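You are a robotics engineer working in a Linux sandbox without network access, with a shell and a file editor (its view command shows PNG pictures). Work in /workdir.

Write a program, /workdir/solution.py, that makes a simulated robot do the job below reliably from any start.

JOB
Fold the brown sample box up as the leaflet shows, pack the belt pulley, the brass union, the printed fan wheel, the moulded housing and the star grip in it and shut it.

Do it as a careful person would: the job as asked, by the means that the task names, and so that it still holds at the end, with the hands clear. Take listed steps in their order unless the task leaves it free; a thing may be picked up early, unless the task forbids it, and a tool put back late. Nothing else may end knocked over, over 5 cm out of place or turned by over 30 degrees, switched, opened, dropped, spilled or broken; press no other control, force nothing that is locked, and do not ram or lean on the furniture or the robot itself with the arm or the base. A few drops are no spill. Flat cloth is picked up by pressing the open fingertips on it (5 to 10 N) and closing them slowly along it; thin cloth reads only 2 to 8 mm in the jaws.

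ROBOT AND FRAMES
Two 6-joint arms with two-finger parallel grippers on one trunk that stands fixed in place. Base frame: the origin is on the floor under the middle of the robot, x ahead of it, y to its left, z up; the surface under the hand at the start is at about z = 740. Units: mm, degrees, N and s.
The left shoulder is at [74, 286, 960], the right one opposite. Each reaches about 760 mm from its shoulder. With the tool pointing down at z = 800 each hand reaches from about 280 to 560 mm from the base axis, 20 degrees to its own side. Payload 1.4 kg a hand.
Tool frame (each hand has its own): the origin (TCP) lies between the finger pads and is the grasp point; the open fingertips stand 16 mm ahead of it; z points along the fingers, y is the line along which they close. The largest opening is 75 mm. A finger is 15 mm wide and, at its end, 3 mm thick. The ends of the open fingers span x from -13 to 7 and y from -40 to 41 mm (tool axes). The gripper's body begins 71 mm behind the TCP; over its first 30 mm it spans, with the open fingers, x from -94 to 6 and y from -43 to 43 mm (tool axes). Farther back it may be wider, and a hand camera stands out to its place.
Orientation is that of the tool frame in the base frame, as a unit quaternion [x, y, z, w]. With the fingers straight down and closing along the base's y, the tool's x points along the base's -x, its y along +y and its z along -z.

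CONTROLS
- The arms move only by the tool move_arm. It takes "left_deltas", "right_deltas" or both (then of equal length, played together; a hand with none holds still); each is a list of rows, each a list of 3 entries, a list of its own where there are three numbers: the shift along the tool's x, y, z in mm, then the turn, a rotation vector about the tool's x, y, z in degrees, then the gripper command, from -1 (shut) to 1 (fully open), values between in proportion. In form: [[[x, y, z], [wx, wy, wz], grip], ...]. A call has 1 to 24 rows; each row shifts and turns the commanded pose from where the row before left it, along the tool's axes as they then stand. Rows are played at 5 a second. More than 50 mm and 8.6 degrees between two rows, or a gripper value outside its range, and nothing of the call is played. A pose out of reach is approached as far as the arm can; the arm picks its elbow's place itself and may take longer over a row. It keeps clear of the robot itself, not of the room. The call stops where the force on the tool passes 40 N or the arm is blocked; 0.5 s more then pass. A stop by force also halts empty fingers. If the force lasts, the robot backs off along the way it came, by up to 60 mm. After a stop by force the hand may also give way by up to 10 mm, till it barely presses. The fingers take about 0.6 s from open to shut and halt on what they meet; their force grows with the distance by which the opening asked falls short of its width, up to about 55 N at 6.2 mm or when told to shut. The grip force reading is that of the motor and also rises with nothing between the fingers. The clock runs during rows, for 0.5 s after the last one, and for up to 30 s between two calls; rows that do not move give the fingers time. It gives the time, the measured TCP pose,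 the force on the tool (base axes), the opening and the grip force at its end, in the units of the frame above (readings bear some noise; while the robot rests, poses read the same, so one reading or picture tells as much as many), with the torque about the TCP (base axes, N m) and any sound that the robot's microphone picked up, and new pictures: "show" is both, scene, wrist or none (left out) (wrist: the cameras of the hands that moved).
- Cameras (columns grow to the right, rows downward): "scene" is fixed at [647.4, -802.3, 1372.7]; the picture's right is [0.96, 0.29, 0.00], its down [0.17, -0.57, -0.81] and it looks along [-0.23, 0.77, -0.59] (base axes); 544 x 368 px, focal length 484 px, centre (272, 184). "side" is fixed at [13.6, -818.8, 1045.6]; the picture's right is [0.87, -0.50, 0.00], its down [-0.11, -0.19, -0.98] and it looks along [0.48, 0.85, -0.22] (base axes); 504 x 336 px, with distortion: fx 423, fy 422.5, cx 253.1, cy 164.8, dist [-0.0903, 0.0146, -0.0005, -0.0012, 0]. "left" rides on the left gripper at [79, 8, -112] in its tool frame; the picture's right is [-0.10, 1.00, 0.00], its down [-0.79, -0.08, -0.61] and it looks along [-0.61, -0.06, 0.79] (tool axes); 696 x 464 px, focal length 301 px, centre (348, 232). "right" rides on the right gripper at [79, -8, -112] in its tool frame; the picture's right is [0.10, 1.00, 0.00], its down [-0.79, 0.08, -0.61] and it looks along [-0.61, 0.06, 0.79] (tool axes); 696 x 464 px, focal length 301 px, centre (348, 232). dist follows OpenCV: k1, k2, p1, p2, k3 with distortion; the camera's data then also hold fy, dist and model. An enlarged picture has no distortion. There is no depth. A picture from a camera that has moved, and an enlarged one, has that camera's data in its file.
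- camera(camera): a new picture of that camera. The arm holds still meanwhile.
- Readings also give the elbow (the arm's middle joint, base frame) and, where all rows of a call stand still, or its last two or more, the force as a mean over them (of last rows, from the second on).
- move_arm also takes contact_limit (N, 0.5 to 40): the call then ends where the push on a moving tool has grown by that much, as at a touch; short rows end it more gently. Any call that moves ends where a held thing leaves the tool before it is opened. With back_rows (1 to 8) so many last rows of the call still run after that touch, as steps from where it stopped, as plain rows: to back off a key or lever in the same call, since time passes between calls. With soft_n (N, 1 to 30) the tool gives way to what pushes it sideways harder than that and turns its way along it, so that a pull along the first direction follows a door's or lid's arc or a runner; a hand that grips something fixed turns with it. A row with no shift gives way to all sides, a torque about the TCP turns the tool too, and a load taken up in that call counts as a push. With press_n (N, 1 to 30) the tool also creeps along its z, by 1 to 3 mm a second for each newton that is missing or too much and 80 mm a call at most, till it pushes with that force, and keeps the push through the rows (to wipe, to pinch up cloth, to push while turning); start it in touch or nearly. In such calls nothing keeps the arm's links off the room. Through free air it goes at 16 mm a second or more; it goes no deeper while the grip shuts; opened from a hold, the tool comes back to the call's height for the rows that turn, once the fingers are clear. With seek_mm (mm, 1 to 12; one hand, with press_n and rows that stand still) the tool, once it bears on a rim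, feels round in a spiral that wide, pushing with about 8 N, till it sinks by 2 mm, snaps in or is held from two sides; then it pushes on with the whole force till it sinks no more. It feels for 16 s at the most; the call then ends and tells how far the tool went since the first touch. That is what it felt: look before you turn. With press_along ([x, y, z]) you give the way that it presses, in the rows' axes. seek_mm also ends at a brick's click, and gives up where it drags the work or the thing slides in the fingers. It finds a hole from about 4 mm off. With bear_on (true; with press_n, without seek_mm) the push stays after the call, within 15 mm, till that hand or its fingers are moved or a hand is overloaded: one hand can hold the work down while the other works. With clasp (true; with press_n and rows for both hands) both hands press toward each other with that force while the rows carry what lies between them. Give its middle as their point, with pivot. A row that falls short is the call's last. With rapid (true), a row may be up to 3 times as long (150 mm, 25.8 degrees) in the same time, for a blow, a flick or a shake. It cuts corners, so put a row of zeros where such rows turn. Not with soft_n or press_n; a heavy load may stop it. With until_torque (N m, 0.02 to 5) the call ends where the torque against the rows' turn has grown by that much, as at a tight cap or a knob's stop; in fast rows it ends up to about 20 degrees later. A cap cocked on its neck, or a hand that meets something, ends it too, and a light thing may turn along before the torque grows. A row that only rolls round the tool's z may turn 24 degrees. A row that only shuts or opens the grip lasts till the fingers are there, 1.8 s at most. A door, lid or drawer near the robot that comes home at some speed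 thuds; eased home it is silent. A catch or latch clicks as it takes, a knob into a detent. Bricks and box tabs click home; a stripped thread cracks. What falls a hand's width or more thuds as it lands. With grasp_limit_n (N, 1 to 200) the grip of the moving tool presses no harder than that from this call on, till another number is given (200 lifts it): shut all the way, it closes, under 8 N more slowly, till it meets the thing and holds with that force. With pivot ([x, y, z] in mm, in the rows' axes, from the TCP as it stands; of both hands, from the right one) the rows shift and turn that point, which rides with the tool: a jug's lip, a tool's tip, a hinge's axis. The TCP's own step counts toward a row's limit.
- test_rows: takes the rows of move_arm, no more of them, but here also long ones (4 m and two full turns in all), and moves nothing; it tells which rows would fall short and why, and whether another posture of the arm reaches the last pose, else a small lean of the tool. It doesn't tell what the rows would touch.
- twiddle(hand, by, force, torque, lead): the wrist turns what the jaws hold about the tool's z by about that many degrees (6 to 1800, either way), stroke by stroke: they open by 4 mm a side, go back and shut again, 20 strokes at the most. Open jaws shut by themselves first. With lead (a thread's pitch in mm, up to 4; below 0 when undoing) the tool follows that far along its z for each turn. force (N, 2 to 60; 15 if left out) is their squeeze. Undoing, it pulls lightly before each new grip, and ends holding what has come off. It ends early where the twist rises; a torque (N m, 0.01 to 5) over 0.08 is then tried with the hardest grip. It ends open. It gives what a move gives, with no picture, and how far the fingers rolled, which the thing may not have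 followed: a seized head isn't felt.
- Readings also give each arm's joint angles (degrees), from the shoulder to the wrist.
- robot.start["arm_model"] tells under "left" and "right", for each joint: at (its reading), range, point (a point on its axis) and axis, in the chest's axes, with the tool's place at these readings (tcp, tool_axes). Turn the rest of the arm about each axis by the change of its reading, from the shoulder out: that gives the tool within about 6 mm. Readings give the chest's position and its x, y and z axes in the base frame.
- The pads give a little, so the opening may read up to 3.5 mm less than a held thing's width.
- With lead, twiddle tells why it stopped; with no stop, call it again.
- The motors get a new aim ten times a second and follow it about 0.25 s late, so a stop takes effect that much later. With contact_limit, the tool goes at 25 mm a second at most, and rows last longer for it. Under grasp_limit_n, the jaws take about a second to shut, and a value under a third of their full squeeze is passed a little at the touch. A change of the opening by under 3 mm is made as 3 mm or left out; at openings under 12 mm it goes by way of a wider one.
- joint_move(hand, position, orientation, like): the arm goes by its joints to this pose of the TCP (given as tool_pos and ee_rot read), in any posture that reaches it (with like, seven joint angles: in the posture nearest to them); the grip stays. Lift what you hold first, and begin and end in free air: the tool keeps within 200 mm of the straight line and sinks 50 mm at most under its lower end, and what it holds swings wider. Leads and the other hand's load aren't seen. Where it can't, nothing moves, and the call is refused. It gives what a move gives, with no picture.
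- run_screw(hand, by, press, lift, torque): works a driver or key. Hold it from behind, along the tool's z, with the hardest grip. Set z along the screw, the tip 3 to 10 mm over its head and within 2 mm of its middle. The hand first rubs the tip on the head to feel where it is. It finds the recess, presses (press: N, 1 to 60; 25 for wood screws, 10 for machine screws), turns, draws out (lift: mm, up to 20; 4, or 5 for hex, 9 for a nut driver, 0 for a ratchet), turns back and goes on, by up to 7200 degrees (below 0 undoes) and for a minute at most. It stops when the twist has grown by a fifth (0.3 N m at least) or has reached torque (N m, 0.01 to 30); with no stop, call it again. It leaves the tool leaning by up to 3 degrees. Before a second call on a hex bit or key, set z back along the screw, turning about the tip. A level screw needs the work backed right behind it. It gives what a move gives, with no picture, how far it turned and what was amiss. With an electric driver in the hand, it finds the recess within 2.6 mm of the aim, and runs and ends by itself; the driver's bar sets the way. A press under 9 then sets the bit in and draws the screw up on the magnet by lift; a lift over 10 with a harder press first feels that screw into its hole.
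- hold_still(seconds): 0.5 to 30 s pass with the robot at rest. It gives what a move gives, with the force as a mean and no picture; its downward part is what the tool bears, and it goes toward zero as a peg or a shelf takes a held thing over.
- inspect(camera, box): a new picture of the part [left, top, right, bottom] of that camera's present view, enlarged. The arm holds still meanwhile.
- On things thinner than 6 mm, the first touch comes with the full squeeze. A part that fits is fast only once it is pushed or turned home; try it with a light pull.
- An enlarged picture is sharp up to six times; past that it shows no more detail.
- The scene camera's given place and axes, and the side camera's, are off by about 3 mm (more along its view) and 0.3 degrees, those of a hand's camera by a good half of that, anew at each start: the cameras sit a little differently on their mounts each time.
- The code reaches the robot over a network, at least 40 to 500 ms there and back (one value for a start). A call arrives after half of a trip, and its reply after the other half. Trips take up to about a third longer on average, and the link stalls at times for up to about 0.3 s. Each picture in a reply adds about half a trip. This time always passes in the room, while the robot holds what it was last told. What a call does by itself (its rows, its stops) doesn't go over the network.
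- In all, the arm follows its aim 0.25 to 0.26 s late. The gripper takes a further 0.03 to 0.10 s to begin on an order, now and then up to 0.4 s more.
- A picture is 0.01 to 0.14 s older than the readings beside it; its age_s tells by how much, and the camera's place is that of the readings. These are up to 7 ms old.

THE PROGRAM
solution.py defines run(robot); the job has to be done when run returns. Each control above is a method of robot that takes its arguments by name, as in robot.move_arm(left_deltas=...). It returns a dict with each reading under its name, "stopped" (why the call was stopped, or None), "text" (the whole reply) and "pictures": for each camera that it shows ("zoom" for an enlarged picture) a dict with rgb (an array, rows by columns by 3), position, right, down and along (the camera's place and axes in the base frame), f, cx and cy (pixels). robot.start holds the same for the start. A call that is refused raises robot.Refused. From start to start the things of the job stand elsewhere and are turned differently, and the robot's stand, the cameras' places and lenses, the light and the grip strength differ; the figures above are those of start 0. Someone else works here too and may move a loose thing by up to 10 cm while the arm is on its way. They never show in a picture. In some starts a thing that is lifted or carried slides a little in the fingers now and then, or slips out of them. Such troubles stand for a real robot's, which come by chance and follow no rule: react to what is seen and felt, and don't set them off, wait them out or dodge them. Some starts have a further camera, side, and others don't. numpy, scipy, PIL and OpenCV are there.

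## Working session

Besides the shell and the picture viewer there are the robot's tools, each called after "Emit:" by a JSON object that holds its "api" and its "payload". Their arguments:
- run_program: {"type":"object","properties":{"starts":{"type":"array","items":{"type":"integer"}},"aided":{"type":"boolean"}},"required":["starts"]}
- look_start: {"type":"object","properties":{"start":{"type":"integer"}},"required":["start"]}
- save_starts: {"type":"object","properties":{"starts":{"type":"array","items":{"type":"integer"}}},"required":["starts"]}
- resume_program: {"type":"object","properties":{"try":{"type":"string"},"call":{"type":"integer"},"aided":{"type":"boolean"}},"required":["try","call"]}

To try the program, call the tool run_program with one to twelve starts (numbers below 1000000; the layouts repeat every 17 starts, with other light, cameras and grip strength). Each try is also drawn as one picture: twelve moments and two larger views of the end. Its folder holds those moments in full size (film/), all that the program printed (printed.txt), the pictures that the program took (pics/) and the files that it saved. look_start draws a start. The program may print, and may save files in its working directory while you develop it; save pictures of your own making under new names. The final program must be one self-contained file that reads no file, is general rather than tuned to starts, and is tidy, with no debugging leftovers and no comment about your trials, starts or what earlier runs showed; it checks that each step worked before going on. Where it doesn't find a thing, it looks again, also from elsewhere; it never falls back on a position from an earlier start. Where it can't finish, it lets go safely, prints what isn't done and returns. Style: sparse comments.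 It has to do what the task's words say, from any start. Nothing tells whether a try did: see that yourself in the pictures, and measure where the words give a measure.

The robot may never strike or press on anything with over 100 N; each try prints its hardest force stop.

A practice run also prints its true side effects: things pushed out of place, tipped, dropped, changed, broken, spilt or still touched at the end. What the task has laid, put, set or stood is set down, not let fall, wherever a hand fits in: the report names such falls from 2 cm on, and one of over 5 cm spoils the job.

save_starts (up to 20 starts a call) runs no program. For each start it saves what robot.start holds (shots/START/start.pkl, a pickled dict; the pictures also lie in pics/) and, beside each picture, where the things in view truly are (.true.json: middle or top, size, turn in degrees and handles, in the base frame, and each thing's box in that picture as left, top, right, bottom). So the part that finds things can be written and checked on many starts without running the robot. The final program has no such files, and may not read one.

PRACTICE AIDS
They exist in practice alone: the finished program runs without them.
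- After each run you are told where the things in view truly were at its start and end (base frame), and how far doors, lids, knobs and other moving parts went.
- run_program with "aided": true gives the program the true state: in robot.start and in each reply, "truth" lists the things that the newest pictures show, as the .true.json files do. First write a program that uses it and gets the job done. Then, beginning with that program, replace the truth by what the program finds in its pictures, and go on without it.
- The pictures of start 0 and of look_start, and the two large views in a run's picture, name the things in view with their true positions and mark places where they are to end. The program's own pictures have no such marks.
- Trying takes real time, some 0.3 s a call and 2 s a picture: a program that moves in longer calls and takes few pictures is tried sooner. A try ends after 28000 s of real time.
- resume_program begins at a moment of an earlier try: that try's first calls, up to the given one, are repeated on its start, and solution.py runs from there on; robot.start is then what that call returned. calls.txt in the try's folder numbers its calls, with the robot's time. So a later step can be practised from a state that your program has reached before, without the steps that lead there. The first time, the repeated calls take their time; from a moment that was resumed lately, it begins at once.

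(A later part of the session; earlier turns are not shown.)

```bash
cd /workdir && cat src/a_geom.py; cat dev/y.py; cat dev/b dev/final dev/sum dev/lg
```

```text
"""Folds the mailer box, packs the five parts and shuts the lid."""
import itertools
import re
from collections import namedtuple
from contextlib import suppress
from functools import partial

import cv2
import numpy as np
from scipy.spatial.distance import cdist
from scipy.spatial.transform import Rotation

A = np.array
SIGN = {'left': 1, 'right': -1}
OTHER = {'left': 'right', 'right': 'left'}
X, Y, Z = np.eye(3)
TABLE = 740


class Failed(Exception):
    pass


class Slipped(Failed):
    pass


def check(condition, trouble):
    if not condition:
        raise Failed(trouble)


def pose(R=None, p=(0, 0, 0)):
    M = np.eye(4)
    if R is not None:
        M[:3, :3] = R
    M[:3, 3] = p
    return M


def unit(v):
    return A(v, float) / np.linalg.norm(v)


def rot(axis, deg):
    x, y, z = unit(axis)
    K = A([[0, -z, y], [z, 0, -x], [-y, x, 0]])
    return np.eye(3) + sin(deg) * K + (1 - cos(deg)) * K @ K


def sin(deg):
    return np.sin(np.radians(deg))


def cos(deg):
    return np.cos(np.radians(deg))


def inv(M):
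    return pose(M[:3, :3].T, -M[:3, :3].T @ M[:3, 3])


def at(M, P):
    return A(P, float) @ M[:3, :3].T + M[:3, 3]


def turn_of(M):
    return Rotation.from_matrix(M[:3, :3]).as_rotvec(degrees=True)


def twist(d):
    return pose(Rotation.from_rotvec(d[3:6], degrees=True).as_matrix(), d[:3])


def about(axis, deg, p):
    R = rot(axis, deg)
    return pose(R, p - R @ A(p, float))


def blend(M0, M1, t, pt):
    R = M0[:3, :3] @ Rotation.from_rotvec(turn_of(inv(M0) @ M1) * t, degrees=True).as_matrix()
    return pose(R, at(M0, pt) * (1 - t) + at(M1, pt) * t - R @ pt)


def apart(M0, M1):
    return np.linalg.norm(M1[:3, 3] - M0[:3, 3])


def lean(azimuth, dip):
    return A([cos(azimuth) * cos(dip), sin(azimuth) * cos(dip), -sin(dip)])


TIP = A([0, 0, 16.])


def hand(p, z, x, pt=TIP):
    """Tool pose with its point pt at p, the fingers along z and the camera toward x."""
    z = unit(z)
    x = unit(x - z * np.dot(x, z))
    R = np.stack([x, np.cross(z, x), z], 1)
    return pose(R, p - R @ A(pt, float))


def finger_section(z):
    """Where a finger begins and ends along x, and its thickness."""
    return (np.interp(-z, [-16, -13, 12, 32, 52], v) for v in ([-4, -9, -33, -52, -98], [3, 5, 5, 5, 5], [2, 2.5, 6, 14, 22]))


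def finger_points(width=0):
    """Points on the long edges of both fingers."""
    z = np.arange(16, -56, -1.)
    back, front, thick = finger_section(z)
    return np.vstack([np.c_[x, s * (width / 2 + y), z] for x in (back, front) for y in (0 * z, thick) for s in (1, -1)])


def clearance(M, width, points):
    """How far the points keep from the fingers and from the space between them."""
    x, y, z = at(inv(M), points).T
    back, front, thick = finger_section(z)
    return np.max([x - front, back - x, abs(y) - width / 2 - thick, 10 * (z - 16)], 0).min()


HULL = A([(x, y, z) for x in np.linspace(-94, 6, 8) for y in np.linspace(-43, 43, 7) for z in (-68, -86)]
         + [(30 * cos(a) - 44, 30 * sin(a), z) for a in range(0, 360, 30) for z in range(-100, -200, -15)]
         + [(x, y, z) for x in (70, 96) for y in (-18, 0, 18) for z in (-135, -109)]
         + [(x, 0, -122) for x in range(-10, 80, 15)]
         + [(x, y, z) for x, z in ((-52, -32), (-75, -42), (-98, -52), (5, -40)) for y in (-16, 16)])


# ---------------------------------------------------------------- arm

STIFF = np.radians([80, 80, 80, 10, 10, 10])
LIMITS = A([[-145, -86, 19, -87.5, 2.5, -117.5], [170, 116, 173, 87.5, 177.5, 117.5]])
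FRICTION = A([.1, .35, .22, .22, .26, .2])
FLEX = A([0, .034, .067, .45, .7, 0])
MASSES = [(0, [0, 0, 0]), (1.4, [0, 0, 132]), (1, [-50, 0, 125]), (.45, [0, 0, 50]), (.4, [0, 0, 20]), (.75, [3, 0, 70])]


def chain(k, q):
    s = SIGN[k]
    axes = [-s * Z, Y, Y, Y, -s * X, -s * Z]
    steps = [(60, 300 * s, 960), (20, 0, 0), (0, 0, 264), (-60, 0, 245), (0, 0, 74), (0, 0, 0)]
    M, joints = np.eye(4), []
    for axis, step, a in zip(axes, steps, q - A([0, 0, 0, 0, 90, 0])):
        M = M @ pose(rot(axis, a), step)
        joints.append((M[:3, :3] @ axis, M))
    return joints, M @ pose(None, (44, 0, 166.3))


def fk(k, q):
    return chain(k, q)[1]


def ik(k, M):
    """Joint angles and the reach to spare."""
    s = SIGN[k]
    z, x = M[:3, 2], M[:3, 0]
    W = at(M, [-44, 0, -166.3]) - [60, 300 * s, 960]
    az = np.arctan2(W[1], W[0])
    r = A([np.cos(az), np.sin(az), 0])
    pitch = np.arctan2(z @ r, z[2]) % (2 * np.pi)
    side = np.arcsin(np.clip(z @ np.cross(Z, r), -1, 1))
    a, b = np.hypot(W[0], W[1]) - 20 - 74 * np.sin(pitch), W[2] - 74 * np.cos(pitch)
    d = np.hypot(a, b)
    e = np.arccos(np.clip((d * d - 264 ** 2 - 252.2 ** 2) / (2 * 264 * 252.2), -1, 1))
    q2 = np.arctan2(a, b) - np.arctan2(252.2 * np.sin(e), 264 + 252.2 * np.cos(e))
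    x0 = r * np.cos(pitch) - Z * np.sin(pitch)
    roll = np.arctan2(np.cross(x0, x) @ z, x0 @ x)
    q = np.degrees([-s * az, q2, e, pitch - q2 - e, s * side, -s * roll])
    return q + [0, 0, 13.76, -13.76, 90, 0], 516.2 - d


def room(k, M):
    """How far a pose lies inside the arm's limits, roughly in degrees."""
    q, spare = ik(k, M)
    return min(spare / 2, 88 - abs(q[3]), q[4] - 2, 178 - q[4], 118 - abs(q[5]))


def gap(left, right):
    """The distance between the two grippers and wrists."""
    points = []
    for k, M in zip(SIGN, (left, right)):
        wrist = chain(k, ik(k, M)[0])[0][3][1]
        points.append(np.vstack([at(M, HULL), at(wrist, [[-65, 0, 75], [-5, 0, 30], [0, 0, -3]])]))
    radius = np.r_[np.full(len(HULL), 4), 38, 48, 52]
    return (cdist(*points) - radius - radius[:, None]).min()


def sag(k, q):
    joints = chain(k, q)[0]
    loads = [(m, at(M, c)) for (m, c), (_, M) in zip(MASSES, joints)]
    torque = [sum(m * (p - M[:3, 3]) for m, p in loads[i:]) @ np.cross(axis, Z) * .00981
              for i, (axis, M) in enumerate(joints)]
    return FLEX * torque


import pickle,builtins,base64,zlib,traceback
np.set_printoptions(precision=1,suppress=True,linewidth=220)
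_log=None;VIEWS=[];I=lambda v:' '.join(f'{x:.0f}' for x in v);DRY=False;FEED=False;ZOOM=True
def print(*a):
    global _log
    if _log is None: _log=open('log.txt','w')
    builtins.print(*a,file=_log,flush=True)
class Spy:
    def __init__(s,robot,n=0): s.r=robot;s.start=robot.start;s.Refused=robot.Refused;s.n=n;s.ang={};s.B=None;s.tilt=(0,0);s.things={};s.take(robot.start)
    def take(s,r):
        s.t=r.get('clock',0)
        for t in r.get('truth') or []:
            if 'now' in t: s.ang[t['name'][17:].replace('lid wing','wing').replace('wall top','top').replace(' wall','').replace('lid flap','tuck')]=(t['now'],s.n)
            elif t['name']=='brown sample box': s.B=pose(rot(Z,t['yaw']+90),[*t['centre'][:2],740]);s.tilt=(t['tilt'],t['centre'][2])
            s.things[t['name']]=t
        if r.get('stopped'): print('STOP',s.n,r['stopped'][:150])
        for l in r.get('text','').split('\n'):
            if 'truth' in l[:8]: continue
            if ('short' in l or 'clear of' in l) and not r.get('stopped'): print('SHORT',s.n,l[:200])
            if l.startswith('heard'): print('SOUND',s.n,l[:120])
    def __getattr__(s,name):
        def f(**k):
            r=getattr(s.r,name)(**k);s.n+=1;s.take(r);return r
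        return f
    def a(s,*names): return [(s.ang[n][0] if s.ang[n][1]==s.n else f'({s.ang[n][0]})') if n in s.ang else '?' for n in names]
def audit(j,plan):
    for k,v in plan.items():
        w=min(v,key=lambda w:room(k,w.M))
        if room(k,w.M)<1: print('LIMIT',j.robot.n,k,I(ik(k,w.M)[0]),round(ik(k,w.M)[1]))
    n=max(map(len,plan.values()));worst={}
    F=folded(j.world.angles());B=j.world.box();rim=at(B,np.einsum('nij,nj->ni',A([F[f] for f in FLAPS])[RIM_FLAP],np.c_[RIM,np.ones(len(RIM))])[:,:3])
    def low(k,v): worst[k]=min(worst.get(k,99),v)
    for i in range(n):
        M={k:plan[k][min(i,len(plan[k])-1)].M if k in plan else LAST.get(k,j.hands.where(k)) for k in SIGN}
        low('hands',gap(M['left'],M['right']))
        for k in plan:
            P=at(M[k],HULL);ax=at(M[k],[[-44,0,z] for z in range(-115,-240,-15)])
            low('beam '+k,np.hypot(np.maximum(P[:,0]-140,0),np.maximum(abs(P[:,2]-868)-22,0)).min()-28)
            low('table '+k,P[:,2].min()-745);low('box '+k,cdist(P[:-8],rim).min())
    LAST.update({k:v[-1].M for k,v in plan.items()})
    for k,v in worst.items():
        if v<(15 if k=='hands' else 18 if 'table' in k else 8): print('CLASH',j.robot.n,k,round(v))
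LAST={}
def spy_look(j,v):
    s=j.robot;w=j.world
    VIEWS.append(dict(n=s.n,k=v.k,pic=v.pic,tool=j.hands.reading(v.k),q=v.q,x=w.x.copy(),P=w.P.copy(),play=dict(w.play),ang=dict(s.ang),B=s.B,tilt=s.tilt,width=j.hands.reply[v.k+'_width']))
    if FEED:
        for n,(a,i) in s.ang.items():
            if i>=s.n-1 and abs(a-w.angle(n))>1.5: w.expect(n,a,2)
    return at(inv(w.box())@j.hands.where(v.k),TIP)
def spy_looked(j,v,b,g):
    d=at(inv(j.world.box())@j.hands.where(v.k),TIP)-b
    if j.robot.n>6 and (abs(d).max()>8 or g[1].sum()>12): print('  look',j.robot.n,v.k,g.sum(1),d)
def zoom(j,P,size,cam='side'):
    pics=j.pics;cam=cam if cam in pics else 'scene';c=pics[cam];C=hand(c['position'],c['along'],c['right'],(0,0,0));Pc=at(inv(C)@j.world.box(),P);m=project(c,Pc);h=size/2*c['f']/Pc[2];H,W=c['size']
    j.robot.inspect(camera=cam,box=[int(x) for x in (max(0,m[0]-h*W/H),max(0,m[1]-h),min(W,m[0]+h*W/H),min(H,m[1]+h))])
def rep(j,tag,k=None,pt=TIP,names=(),**kw):
    if 'zoom' in kw and ZOOM: zoom(j,*kw['zoom'])
    s=j.robot;B=j.world.box();D=inv(B)@s.B if s.B is not None else np.eye(4)
    print(s.n,tag,*(['|',I(at(inv(B)@j.hands.where(k),pt)),'| F',I(B[:3,:3].T@j.hands.bearing(k)),'w',round(j.hands.reply[k+'_width'])] if k else []),'| dB',I([*D[:2,3],turn_of(D)[2],s.tilt[0]]),'|',*s.a(*names))
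def snapshot(j):
    return dict(n=j.robot.n,t=j.robot.t,spy={k:getattr(j.robot,k) for k in('ang','B','things')},world=vars(j.world),hands={k:v for k,v in vars(j.hands).items() if k not in('robot','world','reply')},job={k:v for k,v in vars(j).items() if k not in('robot','world','hands','views')})
RESUME=None;RESUMES=[];TRIES=3;UNTIL=None
def run(robot):
    global RESUME
    st=None
    if RESUMES:
        sts=[(a,pickle.loads(zlib.decompress(base64.b64decode(b)))) for a,b in RESUMES]
        a,st=min(sts,key=lambda x:sum(np.linalg.norm(x[1]['hands']['sent'][k][:3,3]-robot.start[k+'_tool_pos']) for k in SIGN)*(1 if 't' not in x[1] else 0)+abs(x[1].get('t',robot.start['clock'])-robot.start['clock']));RESUME=(a,)
    spy=Spy(robot,st['n'] if st else 0)
    if st:
        spy.ang={**st['spy']['ang'],**spy.ang};spy.things={**st['spy']['things'],**spy.things};spy.B=st['spy']['B'] if spy.B is None else spy.B
    j=Job(spy)
    if st: j.world.play=dict.fromkeys(FLAPS,2);vars(j.world).update(st['world']);vars(j.hands).update(st['hands']);vars(j).update(st['job'])
    else: j.pics={n:{**{k:v for k,v in c.items() if k!='rgb'},'size':c['rgb'].shape[:2]} for n,c in robot.start['pictures'].items()}
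    steps=j.steps()
    try:
        for i,(n,step) in enumerate(zip(NAMES,steps)):
            if st and i<NAMES.index(RESUME[0]): continue
            MARKS[n]=pickle.dumps(snapshot(j));print('#',n,spy.n,round(spy.t))
            if st and RECOVER and n==RESUME[0]: j.recover(step)
            if n in HOOKS: HOOKS[n](j)
            if j.attempt(step,TRIES) or n==UNTIL: break
    except Exception: print(traceback.format_exc()[-700:])
    MARKS['end']=pickle.dumps(snapshot(j));pickle.dump(MARKS,open('marks.pkl','wb'));pickle.dump(VIEWS,open('views.pkl','wb'))
MARKS={};RECOVER=False;HOOKS={}
NAMES=['calibrate','clear','straighten','left side','right side','left ears','right ears','front','back ears','back','tuck','wings','pack','shut']
def failed(j,i,e):
    print('FAILED',j.robot.n,e,[f.name for f in traceback.extract_tb(e.__traceback__)][1:]);MARKS[f'fail{sum(k.startswith("fail") for k in MARKS)}']=pickle.dumps(snapshot(j))
#!/usr/bin/env python3
"""dev/b [until=STEP] [from=RUN:MARK[:STEP]] [NAME=value ...]  builds a dev solution.py"""
import sys,glob,pickle,zlib,base64,ast
s=''.join(open(f).read() for f in sorted(glob.glob('/workdir/src/[a-y]*.py')))+open('/workdir/dev/y.py').read()
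for a in sys.argv[1:]:
    k,v=a.split('=',1)
    if k=='until': s+=f'UNTIL={v!r}\n'
    elif k=='from':
        r,m,*st=v.split(':');d=sorted(glob.glob(f'/workdir/runs/{r}*'))[-1];b=pickle.load(open(d+'/marks.pkl','rb'))[m]
        s+=f'RESUMES.append(({(st or [m])[0]!r},{base64.b64encode(zlib.compress(b)).decode()!r}))\n';print('resume',d.split('/')[-1],'call',pickle.loads(b)['n'])
    elif k=='add': s+=open(v).read()
    else: s+=f'{k}={v}\n'
ast.parse(s);open('/workdir/solution.py','w').write(s)
#!/usr/bin/env python3
"""builds the stripped solution.py"""
import glob,ast
s=''.join(open(f).read() for f in sorted(glob.glob('/workdir/src/[a-y]*.py')))
s=''.join(l for l in s.splitlines(True) if not l.rstrip().endswith('#D'))
ast.parse(s);open('/workdir/solution.py','w').write(s);print(len(s.splitlines()),'lines')
#!/bin/bash
# dev/sum RUN : one line per notable event
cd /workdir; date; for d in runs/$1*; do echo "== ${d##*/} $(grep '^#' $d/log.txt | tail -1) | $(tail -1 $d/log.txt | cut -c1-70)"; grep -E "FAILED|STOP|SHORT|LIMIT|refold|slipped|recovered|Traceback|Error|CLASH.*(hands|table)|resync" $d/log.txt | cut -c1-${2:-130} | head -${3:-12}; done
#!/bin/bash
cd /workdir; date; d=$(ls -d runs/* | tail -${1:-1}); for x in $d; do echo == $x; cat $x/log.txt $x/printed.txt; done
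```

```bash
cd /workdir && for s in 2 3; do echo == $s; grep -v "CLASH.*box" runs/067_start$s/log.txt | sed -n '/# front/,$p' | cut -c1-170 | head -45; done
```

```text
== 2
# front 108 304
112 top | -39 100 73 | F -4 2 -1 w 2 | dB -19 -3 0 50 | 48.0 65.5
115 set | dB 5 -4 0 0 | 20.7 66.1
117 held | 19 -96 14 | F 3 0 -14 w 2 | dB 5 -3 -0 0 | 20.6 68.6 56.7
119 hooked | -65 36 89 | F 8 -5 -0 w 30 | dB 8 -2 -1 0 | 74.2 8.2
120 let go | -154 52 75 | F -2 1 0 w 0 | dB 8 -2 -1 0 | 34.0 1.4
122 up | -72 48 82 | F 2 -1 -2 w 0 | dB 8 -2 -1 0 | 82.4 7.6 6.7 85.3 58.6 89.1 89.2
123 b30 | -59 50 78 | F 7 -1 -3 w 26 | dB 10 -2 -2 0 | 90.7 20.6 13.3 99.8 59.3 90.2 89.4
124 b60 | -52 49 70 | F 3 0 -5 w 38 | dB 10 -1 -2 0 | 90.6 43.1 14.4 110.7 64.2 90.1 89.4
125 b90 | -47 47 57 | F -1 3 -9 w 43 | dB 10 -1 -2 0 | 90.6 65.4 13.8 119.9 78.7 90.1 89.4
126 z28 | -48 47 33 | F -0 1 -7 w 34 | dB 10 -1 -2 0 | 90.1 97.8 23.0 90.0 90.1 89.7 90.0
127 z14 | -49 48 23 | F 2 -0 -8 w 30 | dB 10 -2 -2 0 | 90.3 97.7 41.2 89.8 90.1 89.8 90.0
128 shut | -55 50 22 | F 2 1 -5 w 14 | dB 10 -2 -2 0 | 89.2 78.5 88.5 89.8 88.5 89.6 89.6
FAILED 128 the card is not between the fingers ['roll_front', 'holds_card', 'check']
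  look 135 left [269   5] [-18.3 -10.2   0.3]
136 recovered 412 7 -0 49 30 67 0 0 -0 61 54 72 1 60 53 72 0 | dB 2 -2 0 0 |
139 held | 18 -98 14 | F -5 -1 -13 w 2 | dB 5 -5 0 0 | 48.1 65.8 75.8
141 hooked | -53 41 88 | F 0 0 -1 w 29 | dB 5 -5 0 0 | 49.5 46.4
142 let go | -157 52 75 | F -2 2 1 w 0 | dB 5 -5 0 0 | 37.2 40.6
144 up | -60 46 80 | F 2 -1 0 w 0 | dB 4 -5 1 0 | 44.0 43.6 38.6 66.7 68.9 86.4 89.7
145 b30 | -26 42 81 | F 6 -4 0 w 26 | dB 4 -5 1 0 | 44.0 43.6 38.6 66.7 68.9 86.5 89.8
146 b60 | -39 48 58 | F 2 -1 1 w 39 | dB 4 -5 1 0 | 44.0 43.6 38.6 66.7 68.9 86.5 89.8
147 b90 | -60 55 38 | F 2 -2 -2 w 43 | dB 4 -5 1 0 | 30.9 43.5 38.6 62.9 68.9 85.0 89.8
148 z28 | -66 58 16 | F 1 -0 -2 w 34 | dB 4 -5 1 0 | 27.2 41.5 37.9 51.0 68.7 84.2 89.8
149 z14 | -67 58 10 | F 1 -2 -5 w 30 | dB 4 -5 1 0 | 26.1 41.5 37.9 50.7 68.2 84.0 89.8
150 shut | -69 55 8 | F -2 2 1 w 0 | dB 4 -5 1 0 | 34.2 41.1 37.6 56.8 66.9 85.0 89.6
FAILED 150 the card is not between the fingers ['roll_front', 'holds_card', 'check']
  look 157 left [204   0] [ 8.6 -2.8 -0.1]
158 recovered 406 13 1 40 28 49 0 0 -0 72 56 72 2 66 57 76 0 | dB 5 -2 -0 0 |
161 held | 18 -97 14 | F -3 -1 -13 w 2 | dB 5 -5 -0 0 | 37.9 65.5 60.5
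163 hooked | -54 40 89 | F -5 4 0 w 30 | dB 5 -5 -0 0 | 37.9 41.1
164 let go | -156 51 75 | F -1 2 1 w 0 | dB 5 -5 -0 0 | 37.2 40.2
166 up | -59 46 79 | F 1 -1 -1 w 0 | dB 5 -5 1 0 | 45.7 43.0 38.5 68.2 66.0 86.9 90.1
167 b30 | -26 42 81 | F 3 -2 0 w 26 | dB 5 -5 1 0 | 45.7 43.0 38.5 68.2 66.0 87.0 90.2
168 b60 | -39 48 60 | F 1 -1 0 w 39 | dB 5 -5 1 0 | 45.7 43.0 38.5 68.2 66.0 87.0 90.2
169 b90 | -60 56 36 | F -3 3 -0 w 42 | dB 5 -5 1 0 | 30.5 42.9 38.5 62.4 66.0 85.6 90.3
170 z28 | -66 59 16 | F 0 -0 -1 w 34 | dB 5 -5 1 0 | 27.1 41.3 37.9 50.9 66.5 85.0 90.2
171 z14 | -66 59 9 | F 1 -2 -3 w 30 | dB 5 -5 1 0 | 24.8 41.1 38.1 51.3 66.8 84.5 90.2
172 shut | -70 53 9 | F -2 1 0 w 0 | dB 5 -5 1 0 | 33.6 40.6 37.1 55.9 66.5 85.5 90.0
FAILED 172 the card is not between the fingers ['roll_front', 'holds_card', 'check']
== 3
# front 105 338
109 top | -36 96 75 | F -8 1 2 w 2 | dB -22 -1 0 50 | 43.6 70.9
112 set | dB 5 -1 0 0 | 18.2 71.1
114 held | 19 -93 17 | F -7 -2 -12 w 2 | dB 4 3 -1 0 | 18.1 69.0 57.1
116 hooked | -65 36 89 | F 7 -4 -0 w 29 | dB 7 5 -2 0 | 73.2 9.2
117 let go | -156 51 78 | F -4 6 1 w 39 | dB 7 5 -2 0 | 33.5 1.2
119 up | -72 48 83 | F 2 -1 -4 w 0 | dB 7 5 -2 0 | 81.9 7.7 6.7 85.2 60.0 88.8 87.8
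120 b30 | -56 50 78 | F 11 -6 -3 w 26 | dB 11 7 -4 0 | 90.7 21.9 12.9 99.8 61.0 90.2 88.0
121 b60 | -49 49 69 | F 2 -1 -5 w 38 | dB 11 7 -4 0 | 90.7 43.7 13.7 109.5 66.7 90.1 88.1
122 b90 | -45 48 54 | F -4 3 -6 w 45 | dB 11 7 -4 0 | 90.6 69.6 13.7 116.2 82.7 90.0 88.2
123 z28 | -48 46 32 | F 1 -1 -8 w 34 | dB 10 7 -4 0 | 90.5 96.9 27.8 91.8 90.3 89.9 89.8
124 z14 | -48 46 23 | F -1 0 -8 w 30 | dB 9 5 -3 0 | 90.4 97.4 42.9 89.9 90.1 89.9 89.9
125 shut | -53 47 21 | F -0 -1 -4 w 18 | dB 9 5 -3 0 | 88.6 92.9 67.0 89.5 89.5 89.5 89.3
FAILED 125 the card is not between the fingers ['roll_front', 'holds_card', 'check']
CLASH 127 hands 14
  look 133 left [194  35] [-17.8 -21.4   0.4]
134 recovered 410 17 -6 49 20 76 0 -0 -0 76 61 72 2 59 55 97 0 | dB 1 -1 -0 0 |
137 held | 16 -98 14 | F 3 2 -13 w 2 | dB 4 -3 -0 0 | 48.4 65.6 74.5
139 hooked | -52 41 90 | F 2 -1 1 w 30 | dB 4 -3 -0 0 | 49.8 48.1
140 let go | -158 51 74 | F -3 1 1 w 0 | dB 4 -3 -0 0 | 37.7 41.1
142 up | -58 46 80 | F 4 -1 0 w 0 | dB 2 -4 -0 0 | 45.6 45.7 35.0 67.1 67.7 87.2 90.4
143 b30 | -22 42 81 | F -0 0 0 w 26 | dB 2 -4 -0 0 | 45.6 45.7 35.0 67.1 67.7 87.3 90.5
144 b60 | -37 47 59 | F -1 1 1 w 39 | dB 2 -4 -0 0 | 45.6 45.7 35.0 67.1 67.7 87.3 90.5
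145 b90 | -61 53 35 | F -0 -0 -1 w 45 | dB 2 -4 -0 0 | 29.3 44.6 34.9 60.5 67.7 86.0 90.6
146 z28 | -67 57 15 | F -0 -1 -1 w 34 | dB 2 -4 -0 0 | 26.4 42.7 34.2 50.1 67.7 85.6 90.6
147 z14 | -67 56 11 | F 2 -1 -4 w 30 | dB 2 -4 -0 0 | 25.2 42.4 34.1 50.7 67.7 85.3 90.5
148 shut | -69 53 9 | F -0 0 0 w 0 | dB 2 -4 -0 0 | 34.6 42.1 33.6 56.7 66.4 86.1 90.3
FAILED 148 the card is not between the fingers ['roll_front', 'holds_card', 'check']
156 recovered 406 23 -5 41 17 56 0 -0 -0 72 57 73 2 66 57 78 0 | dB 3 -1 -1 0 |
parts l 290 274, 289 -234, 341 -293,
parts l 392 283,
parts r 301 -346, 287 -234, 342 -290, 392 285,
parts r 390 283,
171 straight 403 1 740 0 0 -3 | dB 3 -1 0 0 |
179 straight 403 1 740 0 0 -3 | dB 3 -2 0 0 |
187 straight 402 1 740 0 0 -3 | dB 4 -2 0 0 |
195 straight 403 1 740 0 0 -3 | dB 3 -2 0 0 |
198 held | 18 -96 13 | F 3 1 -12 w 2 | dB 2 -2 0 0 | 37.5 69.6 62.4
200 hooked | -52 40 89 | F 2 -1 0 w 29 | dB 2 -2 0 0 | 37.6 42.6
201 let go | -156 51 75 | F -1 1 0 w 0 | dB 2 -2 0 0 | 35.0 41.1
203 up | -60 46 78 | F 1 -1 1 w 0 | dB 2 -2 0 0 | 44.5 47.6 36.4 69.3 65.9 86.1 89.4
204 b30 | -26 39 82 | F 0 -2 -4 w 26 | dB 2 -2 0 0 | 44.5 47.6 36.4 69.3 65.9 86.2 89.5
205 b60 | -39 47 58 | F 1 -0 -0 w 39 | dB 2 -2 0 0 | 44.5 47.6 36.3 69.3 65.9 86.2 89.5
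206 b90 | -62 56 34 | F 3 -3 -1 w 43 | dB 2 -2 0 0 | 28.4 45.2 36.0 61.2 65.9 84.0 89.6
207 z28 | -67 57 15 | F -0 -1 -1 w 34 | dB 2 -2 0 0 | 26.3 43.0 34.6 53.6 65.9 83.5 89.5
```

```bash
cd /workdir && for s in 4 6 8 9 10 11 12 14 15 16; do echo == $s; grep -v "CLASH.*box" runs/067_start$s/log.txt | sed -n '/# front/,/# back ears/p' | grep -E " (up|b60|b90|z28|z14|shut|eased) " | cut -c1-170 ; done
```

```text
== 4
105 up | -76 51 83 | F 3 -1 -1 w 0 | dB 2 4 -1 0 | 78.6 8.2 7.2 83.4 60.5 88.7 88.8
107 b60 | -50 51 66 | F 2 0 -5 w 39 | dB 4 4 -2 0 | 90.6 48.4 13.9 111.2 69.5 90.1 89.1
108 b90 | -47 48 53 | F -2 1 -8 w 43 | dB 4 4 -2 0 | 90.6 71.5 13.5 115.6 83.8 90.0 89.2
109 z28 | -48 48 31 | F -0 -0 -6 w 34 | dB 3 4 -2 0 | 90.2 97.3 30.1 90.9 90.2 89.7 89.9
110 z14 | -48 48 19 | F -4 3 -4 w 30 | dB 3 4 -1 0 | 90.4 97.6 46.6 89.8 90.1 89.8 89.9
111 shut | -58 50 20 | F -1 1 -3 w 9 | dB 3 4 -1 0 | 89.9 69.8 110.3 89.6 88.2 89.6 89.5
== 6
121 up | -71 45 80 | F 3 -1 -1 w 0 | dB -3 4 -1 0 | 83.8 7.3 6.5 86.2 60.6 89.0 87.9
123 b60 | -51 47 64 | F 8 -5 -5 w 38 | dB 2 6 -4 0 | 90.7 49.6 13.7 111.9 69.8 90.2 88.1
124 b90 | -50 45 52 | F -0 1 -9 w 45 | dB 2 6 -4 0 | 90.6 72.4 13.4 114.5 84.5 90.0 88.3
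125 z28 | -47 45 29 | F 1 0 -8 w 34 | dB 1 5 -3 0 | 90.1 94.5 34.7 91.9 89.9 89.6 89.5
126 z14 | -50 45 17 | F -0 0 -4 w 29 | dB 0 5 -3 0 | 89.9 95.4 53.0 91.3 90.0 89.6 89.6
127 shut | -58 46 17 | F -1 1 -4 w 9 | dB 0 5 -3 0 | 89.8 73.2 107.0 89.6 88.4 89.6 88.4
== 8
105 up | -73 45 82 | F 3 -1 -1 w 0 | dB 16 5 -1 0 | 81.6 7.7 6.9 84.9 59.7 88.9 88.7
107 b60 | -52 46 68 | F 3 0 -7 w 38 | dB 19 6 -2 0 | 90.7 44.0 14.0 110.0 66.5 90.1 88.9
108 b90 | -48 44 54 | F -1 1 -8 w 42 | dB 19 6 -2 0 | 90.6 69.1 13.7 116.1 82.4 90.0 88.9
109 z28 | -49 43 32 | F 0 0 -8 w 34 | dB 18 6 -2 0 | 90.4 96.6 28.2 89.8 90.0 89.8 89.7
111 z14 | -51 42 16 | F 1 -2 -5 w 30 | dB 18 5 -1 0 | 90.2 96.9 49.7 89.7 90.0 89.7 89.8
112 shut | -58 45 17 | F -3 2 -3 w 9 | dB 19 5 -1 0 | 89.9 70.1 110.0 89.6 88.2 89.6 89.3
== 9
113 up | -74 48 83 | F 3 -1 -1 w 0 | dB 11 6 -1 0 | 80.7 7.9 6.9 84.4 59.8 88.7 88.1
115 b60 | -52 48 70 | F 3 0 -5 w 38 | dB 14 7 -2 0 | 90.6 43.5 14.2 110.1 65.8 90.1 88.3
116 b90 | -47 46 56 | F 1 -0 -8 w 43 | dB 14 7 -2 0 | 90.6 66.4 13.9 118.4 80.0 90.0 88.3
117 z28 | -48 46 33 | F -1 0 -7 w 34 | dB 13 6 -2 0 | 90.3 93.8 29.7 92.1 89.8 89.8 89.4
118 z14 | -50 44 20 | F -5 3 -4 w 30 | dB 12 6 -2 0 | 90.0 95.4 49.1 91.3 90.0 89.6 89.6
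119 shut | -58 48 20 | F -1 -0 -4 w 9 | dB 12 6 -2 0 | 89.8 71.5 108.7 89.6 88.3 89.6 88.8
== 10
105 up | -77 49 82 | F 3 -0 -4 w 0 | dB -8 8 -2 0 | 77.9 8.3 7.3 82.8 59.5 88.5 88.3
107 b60 | -52 49 67 | F -0 2 -5 w 38 | dB -4 9 -3 0 | 90.6 46.0 13.4 111.0 66.9 90.1 88.5
108 b90 | -51 47 51 | F 3 -4 -7 w 45 | dB -4 9 -3 0 | 90.6 74.4 13.1 114.8 85.5 90.0 88.5
109 z28 | -51 47 31 | F -1 0 -7 w 34 | dB -5 9 -3 0 | 89.0 96.0 35.9 90.0 89.9 89.5 89.6
110 z14 | -49 45 16 | F -1 0 -5 w 28 | dB -6 9 -3 0 | 89.1 96.3 53.7 89.6 90.0 89.5 89.7
111 shut | -57 47 16 | F -2 1 -3 w 9 | dB -6 9 -2 0 | 89.9 70.5 109.7 89.6 88.2 89.6 88.9
== 11
113 up | -70 47 82 | F 4 -1 -1 w 0 | dB 17 -3 -2 0 | 83.6 7.4 6.5 86.1 60.3 89.1 88.7
115 b60 | -55 48 69 | F 3 0 -6 w 39 | dB 20 -2 -3 0 | 90.6 42.4 13.8 109.0 66.0 90.1 88.8
116 b90 | -50 46 53 | F 2 -1 -7 w 43 | dB 20 -2 -3 0 | 90.6 71.5 13.5 114.0 84.1 90.0 88.9
117 z28 | -50 44 33 | F -0 -0 -8 w 34 | dB 19 -2 -3 0 | 90.4 96.6 26.7 89.9 90.1 89.9 89.7
118 z14 | -50 44 22 | F -0 1 -7 w 30 | dB 19 -2 -2 0 | 90.4 97.1 43.3 89.9 90.0 89.8 89.9
119 shut | -59 47 22 | F -1 1 -5 w 9 | dB 19 -2 -2 0 | 89.9 69.9 110.2 89.6 88.2 89.6 89.2
== 12
113 up | -72 46 81 | F 3 -0 -1 w 0 | dB 8 2 -1 0 | 82.9 7.4 6.6 85.7 60.2 89.0 88.3
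115 b60 | -55 48 69 | F 3 -1 -6 w 38 | dB 12 4 -4 0 | 90.7 40.2 13.1 107.9 64.9 90.1 88.6
116 b90 | -52 46 53 | F 4 -5 -8 w 45 | dB 12 4 -4 0 | 90.6 71.8 13.1 114.7 84.0 90.1 88.7
117 z28 | -50 46 34 | F -0 -1 -8 w 34 | dB 11 4 -3 0 | 90.5 96.8 28.1 89.9 90.1 89.9 89.8
118 z14 | -49 44 20 | F -0 -0 -5 w 30 | dB 10 4 -3 0 | 90.4 97.2 46.5 89.8 90.0 89.8 89.9
119 shut | -58 47 19 | F -2 1 -5 w 9 | dB 10 4 -3 0 | 89.9 70.3 109.8 89.6 88.2 89.6 89.1
== 14
141 up | -71 47 78 | F 3 -2 -2 w 0 | dB 5 -0 -2 0 | 84.0 7.3 6.5 86.3 60.5 89.1 88.8
143 b60 | -57 49 68 | F 2 -2 -4 w 38 | dB 9 1 -4 0 | 90.7 42.6 13.4 108.8 66.5 90.2 89.0
144 b90 | -53 47 52 | F -0 1 -8 w 45 | dB 9 1 -4 0 | 90.6 72.9 12.9 113.5 84.7 90.1 89.0
145 z28 | -50 46 32 | F -0 1 -8 w 34 | dB 9 1 -3 0 | 90.5 97.3 30.6 90.0 90.1 89.9 89.9
146 z14 | -52 46 14 | F 4 -3 -6 w 28 | dB 8 1 -3 0 | 90.2 97.0 54.4 89.7 90.0 89.7 89.8
147 shut | -59 48 14 | F -3 2 -2 w 9 | dB 7 1 -2 0 | 89.8 74.0 106.3 89.6 88.4 89.6 88.8
== 15
105 up | -74 46 82 | F 2 -1 -3 w 0 | dB -2 -8 -2 0 | 80.3 8.0 7.0 84.1 59.2 88.8 88.4
107 b60 | -52 47 68 | F 3 0 -7 w 38 | dB -0 -7 -3 0 | 90.6 45.1 14.2 111.3 65.9 90.1 88.6
108 b90 | -49 46 54 | F 1 -2 -7 w 45 | dB -0 -7 -3 0 | 90.6 70.1 13.6 118.1 82.5 90.1 88.6
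109 z28 | -48 45 33 | F -1 1 -7 w 34 | dB -1 -7 -3 0 | 90.0 95.9 26.6 89.7 89.9 89.6 89.6
110 z14 | -50 44 20 | F 2 -2 -8 w 30 | dB -1 -8 -3 0 | 90.0 96.7 46.2 89.6 90.0 89.6 89.7
111 shut | -58 47 21 | F -3 2 -4 w 9 | dB -1 -8 -3 0 | 89.8 71.0 109.1 89.6 88.3 89.6 88.9
== 16
105 up | -74 47 82 | F 3 -1 -2 w 0 | dB 10 -4 -2 0 | 80.2 7.6 6.9 84.2 59.8 88.8 88.5
107 b60 | -52 48 68 | F 5 -1 -6 w 38 | dB 13 -3 -4 0 | 90.7 44.6 13.7 110.3 66.4 90.1 89.2
108 b90 | -50 45 53 | F 3 -4 -7 w 45 | dB 13 -3 -4 0 | 90.6 71.1 13.6 118.0 83.3 90.1 89.2
109 z28 | -47 45 32 | F 1 0 -9 w 34 | dB 12 -3 -3 0 | 90.5 97.8 26.6 90.4 90.2 89.9 89.9
110 z14 | -49 45 21 | F -2 2 -6 w 31 | dB 11 -3 -3 0 | 90.4 96.9 46.0 89.9 90.1 89.9 90.0
111 shut | -57 47 20 | F -1 1 -1 w 9 | dB 11 -3 -3 0 | 90.0 70.5 109.7 89.8 88.1 89.6 89.5
```

```bash
cd /workdir && for s in 4; do echo == $s; grep -v "CLASH.*box" runs/067_start$s/log.txt | sed -n '/# wings/,$p' | grep -vE "parts|took|put" | cut -c1-170 | head -60; done; for s in 6 8 9 10 11 12 15 16; do echo == $s; grep -v "CLASH.*box" runs/067_start$s/log.txt | sed -n '/# wings/,$p' | grep -E " (flat|rest|nudged|looked|seen|l64) " | cut -c1-170 ; done
```

```text
== 4
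# wings 150 518
153 pinched | 157 105 83 | F -2 -2 1 w 2 | dB -1 8 1 0 | 35.4 35.2 37.8 2.6 66.4
154 rocked | 190 95 19 | F 3 -3 0 w 2 | dB 12 7 1 35 | 79.3 78.7 35.0 0.1 66.3
160 flat | 175 32 10 | F 0 1 -13 w 22 | dB 12 6 1 35 | 78.7 79.0 34.8 0.1 66.2
166 flat | 188 -50 12 | F -1 1 -13 w 22 | dB 12 6 1 35 | 78.7 172.0 34.7 0.1 66.2
168 rocked back | 147 92 93 | F -2 0 1 w 0 | dB 1 9 0 0 | 73.4 79.4 35.6 4.0 66.1
169 rest | dB 4 13 2 0 | 71.8 79.4 35.3 -0.3 66.1
  look 170 left [107   1] [ -2.  -12.7  -0. ]
170 seen 75 77 | dB -2 4 1 0 | 71.8 79.4
# pack 170 578
STOP 195 stopped in row 16 (right hand): the held thing left the tool; the commanded pose is now the measured one
195 slipped | -41 -265 27 | F -1 -1 -0 w 0 | dB -1 5 0 0 |
233 seen  | dB -4 4 1 0 |
# shut 233 798
240 nudged | 157 86 83 | F 0 -3 -1 w 0 | dB -3 4 1 0 | 100.5 117.2 33.6 -0.6 66.1
242 looked | 92 108 102 | F -1 1 -1 w 75 | dB -3 4 1 0 | 78.8 99.0 40.3
244 astride | -30 89 49 | F 3 -1 -17 w 0 | dB -3 4 1 0 | (40.3) -0.6 66.1 (78.8) 98.9
245 upright | -31 88 49 | F 1 -1 -16 w 0 | dB -4 3 -0 0 | (40.3) 22.9 66.1 78.7 98.8
246 l64 32 -9 12 | -31 87 49 | F 0 -1 -15 w 0 | dB -4 3 -0 0 | (40.3) 42.2 65.8 76.1 (98.8)
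FAILED 246 the lid does not come down ['shut', 'swing_lid', 'check']
  look 253 left [188   1] [12.9 34.5  0. ]
254 recovered 288 -30 -10 89 85 94 45 20 64 89 86 91 78 89 86 92 97 | dB -3 4 1 0 |
262 nudged | 114 84 106 | F 1 -3 -1 w 0 | dB -3 4 1 0 | 100.7 120.5 45.0 18.4 65.6
264 looked | 94 107 101 | F -0 1 -1 w 75 | dB -3 4 1 0 | 78.7 98.9 44.0
266 astride | -29 89 49 | F -0 -2 -18 w 0 | dB -3 4 1 0 | (44.0) 18.9 65.8 (78.7) 98.9
267 upright | -29 89 49 | F 2 -2 -14 w 0 | dB -3 4 1 0 | (44.0) 30.4 65.8 78.7 98.8
268 l64 32 -6 13 | -29 89 49 | F 1 -3 -16 w 0 | dB -3 4 1 0 | (44.0) 42.0 65.7 76.4 (98.8)
FAILED 268 the lid does not come down ['shut', 'swing_lid', 'check']
  look 275 left [192   4] [18.9 28.9 -0. ]
276 recovered 296 -28 -5 89 85 94 45 21 64 90 86 91 79 89 85 92 97 | dB -4 4 0 0 |
284 nudged | 114 82 108 | F 1 -1 0 w 0 | dB -4 3 1 0 | 103.9 117.9 43.8 19.4 65.6
286 looked | 94 108 99 | F 1 1 -0 w 75 | dB -4 4 1 0 | 78.7 98.9 43.4
288 astride | -30 89 48 | F 2 -1 -18 w 0 | dB -4 4 1 0 | (43.4) 19.5 65.9 (78.7) 98.9
289 upright | -30 89 49 | F 1 -1 -15 w 0 | dB -4 4 1 0 | (43.4) 30.4 65.9 78.7 98.8
290 l64 33 -9 12 | -30 88 49 | F 2 -1 -15 w 0 | dB -4 4 1 0 | (43.4) 41.9 65.8 76.8 (98.8)
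FAILED 290 the lid does not come down ['shut', 'swing_lid', 'check']
== 6
176 flat | 189 55 12 | F -1 -2 -15 w 22 | dB 8 -3 -1 35 | 172.0 80.0 34.8 0.0 65.8
182 flat | 187 -52 13 | F 0 2 -15 w 22 | dB 8 -3 -1 35 | 172.0 172.0 34.9 0.0 65.7
185 rest | dB -6 -4 0 0 | 83.8 80.1 34.8 -0.5 65.7
186 seen 81 78 | dB -5 -2 -0 0 | 83.8 80.1
246 seen  | dB -6 -3 -0 0 |
248 nudged | 154 73 87 | F 2 -0 -1 w 0 | dB -5 -2 1 0 | 103.7 109.1 28.2 -1.1 65.6
250 looked | 94 100 102 | F 2 -0 -0 w 75 | dB -7 -2 -0 0 | 103.5 99.7 29.0
254 l64 -1 -4 -4 | -30 86 48 | F -0 -0 -15 w 0 | dB -7 -3 -0 0 | (29.0) 67.0 65.4 103.4 (99.5)
263 seen 88 91 | dB -6 -3 -1 0 | (29.0) 93.1
== 8
163 flat | 187 47 11 | F 2 -3 -14 w 22 | dB 29 -0 -1 34 | 172.0 80.5 33.7 0.0 65.2
169 flat | 189 -49 11 | F -8 -2 -13 w 21 | dB 29 -0 -1 34 | 172.0 172.0 33.8 0.1 65.1
172 rest | dB 15 2 1 0 | 83.8 80.3 36.1 -0.1 65.1
173 seen 81 77 | dB 12 2 0 0 | 83.8 80.3
221 seen  | dB 12 2 0 0 |
223 nudged | 152 78 79 | F 1 -2 -1 w 0 | dB 12 2 0 0 | 112.4 110.4 28.3 -0.9 65.1
225 looked | 94 105 95 | F -0 1 0 w 75 | dB 12 3 0 0 | 103.6 100.0 28.1
229 l64 -0 -6 -4 | -32 87 48 | F -0 -1 -15 w 0 | dB 11 2 -1 0 | (28.1) 66.4 64.8 103.3 (99.8)
238 seen 87 92 | dB 13 2 0 0 | (28.1) 93.2
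== 9
168 flat | 189 47 13 | F -2 -0 -13 w 22 | dB 21 1 -0 34 | 172.0 80.1 34.0 0.1 65.7
174 flat | 190 -48 11 | F -1 -0 -14 w 21 | dB 21 0 -0 34 | 172.0 172.0 34.1 0.0 65.6
177 rest | dB 8 3 1 0 | 83.8 80.3 34.3 -0.5 65.6
178 seen 82 77 | dB 8 3 0 0 | 83.8 80.3
227 seen  | dB 6 2 0 0 |
229 nudged | 156 79 85 | F 2 -1 -0 w 0 | dB 6 2 1 0 | 112.8 108.7 27.8 -1.0 65.5
231 looked | 95 106 99 | F -1 0 -1 w 75 | dB 6 2 1 0 | 103.6 100.1 27.9
235 l64 1 -0 -1 | -30 90 49 | F -0 -1 -15 w 0 | dB 6 1 -0 0 | (27.9) 64.2 65.3 103.4 (99.9)
245 seen 86 92 | dB 7 2 0 0 | (27.9) 94.2
== 10
160 flat | 191 54 12 | F 1 -4 -15 w 22 | dB 2 4 -1 34 | 172.0 79.3 34.2 0.0 65.3
166 flat | 186 -52 12 | F 2 3 -14 w 22 | dB 2 4 -1 34 | 172.0 172.0 34.2 0.0 65.2
169 rest | dB -20 0 0 0 | 83.7 80.2 34.2 1.5 65.2
170 seen 62 76 | dB -11 4 -1 0 | 83.7 80.2
220 seen  | dB -13 3 0 0 |
222 nudged | 153 77 84 | F 2 -2 0 w 0 | dB -13 3 0 0 | 118.1 112.5 30.3 1.4 65.2
224 looked | 92 103 97 | F 1 -1 -1 w 75 | dB -13 3 -0 0 | 103.6 98.8 31.2
228 l64 2 1 -1 | -33 86 48 | F -0 -2 -14 w 0 | dB -15 2 -1 0 | (31.2) 63.6 64.9 103.3 (98.7)
237 seen 88 92 | dB -14 3 0 0 | (31.2) 93.7
== 11
182 flat | 192 49 10 | F 1 -2 -13 w 22 | dB 28 -4 0 34 | 172.0 79.8 34.3 0.0 65.4
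188 flat | 185 -51 12 | F -2 1 -15 w 22 | dB 27 -3 0 34 | 172.0 172.0 34.3 0.0 65.3
191 rest | dB 13 -2 -1 0 | 83.8 81.4 35.2 -0.4 65.3
192 seen 79 77 | dB 14 -2 0 0 | 83.8 81.4
246 seen  | dB 13 -2 -0 0 |
248 nudged | 153 76 87 | F 2 -1 -1 w 0 | dB 13 -2 -0 0 | 112.0 112.1 28.0 -1.0 65.3
250 looked | 94 103 100 | F -0 -1 -1 w 75 | dB 13 -3 -0 0 | 103.6 101.2 28.0
254 l64 0 -2 -2 | -33 89 47 | F 1 -1 -14 w 0 | dB 11 -4 -1 0 | (28.0) 65.2 65.0 103.4 (101.0)
263 seen 88 91 | dB 13 -2 -0 0 | 87.3 93.0
== 12
168 flat | 191 56 11 | F -1 -2 -13 w 22 | dB 21 1 0 35 | 172.0 79.1 34.7 0.1 65.2
174 flat | 184 -54 11 | F -0 2 -15 w 22 | dB 21 1 0 35 | 172.0 172.0 34.7 0.1 65.2
177 rest | dB 3 -1 -1 0 | 83.8 80.1 34.7 -0.5 65.1
178 seen 82 78 | dB 5 0 -0 0 | 83.8 80.1
227 seen  | dB 5 0 -0 0 |
229 nudged | 154 74 86 | F 1 -1 0 w 0 | dB 6 1 1 0 | 103.8 110.6 27.2 -1.3 65.1
231 looked | 94 100 100 | F 0 0 -0 w 75 | dB 6 0 -0 0 | 103.5 99.9 28.3
235 l64 2 -2 -3 | -32 86 48 | F 1 -1 -15 w 0 | dB 5 0 -0 0 | (28.3) 65.9 64.8 103.4 (99.7)
244 seen 88 91 | dB 5 1 -1 0 | (28.3) 93.1
== 15
160 flat | 190 52 12 | F 2 -3 -14 w 22 | dB 6 -13 -1 33 | 172.0 80.0 33.3 0.1 64.8
166 flat | 186 -50 13 | F 0 1 -15 w 22 | dB 7 -13 -1 34 | 172.0 172.0 33.5 0.0 64.8
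169 rest | dB -5 -12 0 0 | 83.7 80.6 33.5 -0.1 64.7
170 seen 81 78 | dB -6 -11 -0 0 | 83.7 80.6
217 seen  | dB -7 -11 0 0 |
219 nudged | 156 75 84 | F 2 -1 -1 w 0 | dB -7 -11 0 0 | 111.3 108.7 25.9 -1.1 64.7
221 looked | 95 102 101 | F -1 0 -0 w 75 | dB -7 -11 -0 0 | 103.6 99.0 28.1
225 l64 -4 -8 -7 | -29 87 48 | F 0 -2 -14 w 0 | dB -8 -11 -1 0 | (28.1) 68.9 64.4 103.3 (98.8)
235 seen 87 92 | dB -6 -10 -1 0 | (28.1) 93.1
== 16
174 flat | 191 51 12 | F -2 -2 -13 w 21 | dB 19 -7 -1 35 | 172.0 80.5 34.5 0.1 64.7
180 flat | 191 -44 15 | F -2 1 -14 w 22 | dB 19 -7 -0 35 | 172.0 172.0 34.5 0.0 64.6
183 rest | dB 2 -5 -1 0 | 83.8 80.6 35.9 -0.3 64.6
184 seen 80 78 | dB 6 -5 -0 0 | 83.8 80.6
231 seen  | dB 5 -4 -1 0 |
233 nudged | 154 74 89 | F 1 -1 -1 w 0 | dB 6 -4 -1 0 | 103.6 100.4 28.1 -1.0 64.5
235 looked | 94 102 98 | F -0 -0 -1 w 75 | dB 5 -5 -1 0 | 103.6 100.4 28.1
239 l64 -3 -5 -4 | -30 87 47 | F 1 -2 -14 w 0 | dB 4 -6 -1 0 | (28.1) 67.5 64.3 103.4 (100.2)
249 seen 88 90 | dB 4 -5 -1 0 | (28.1) 93.2
```

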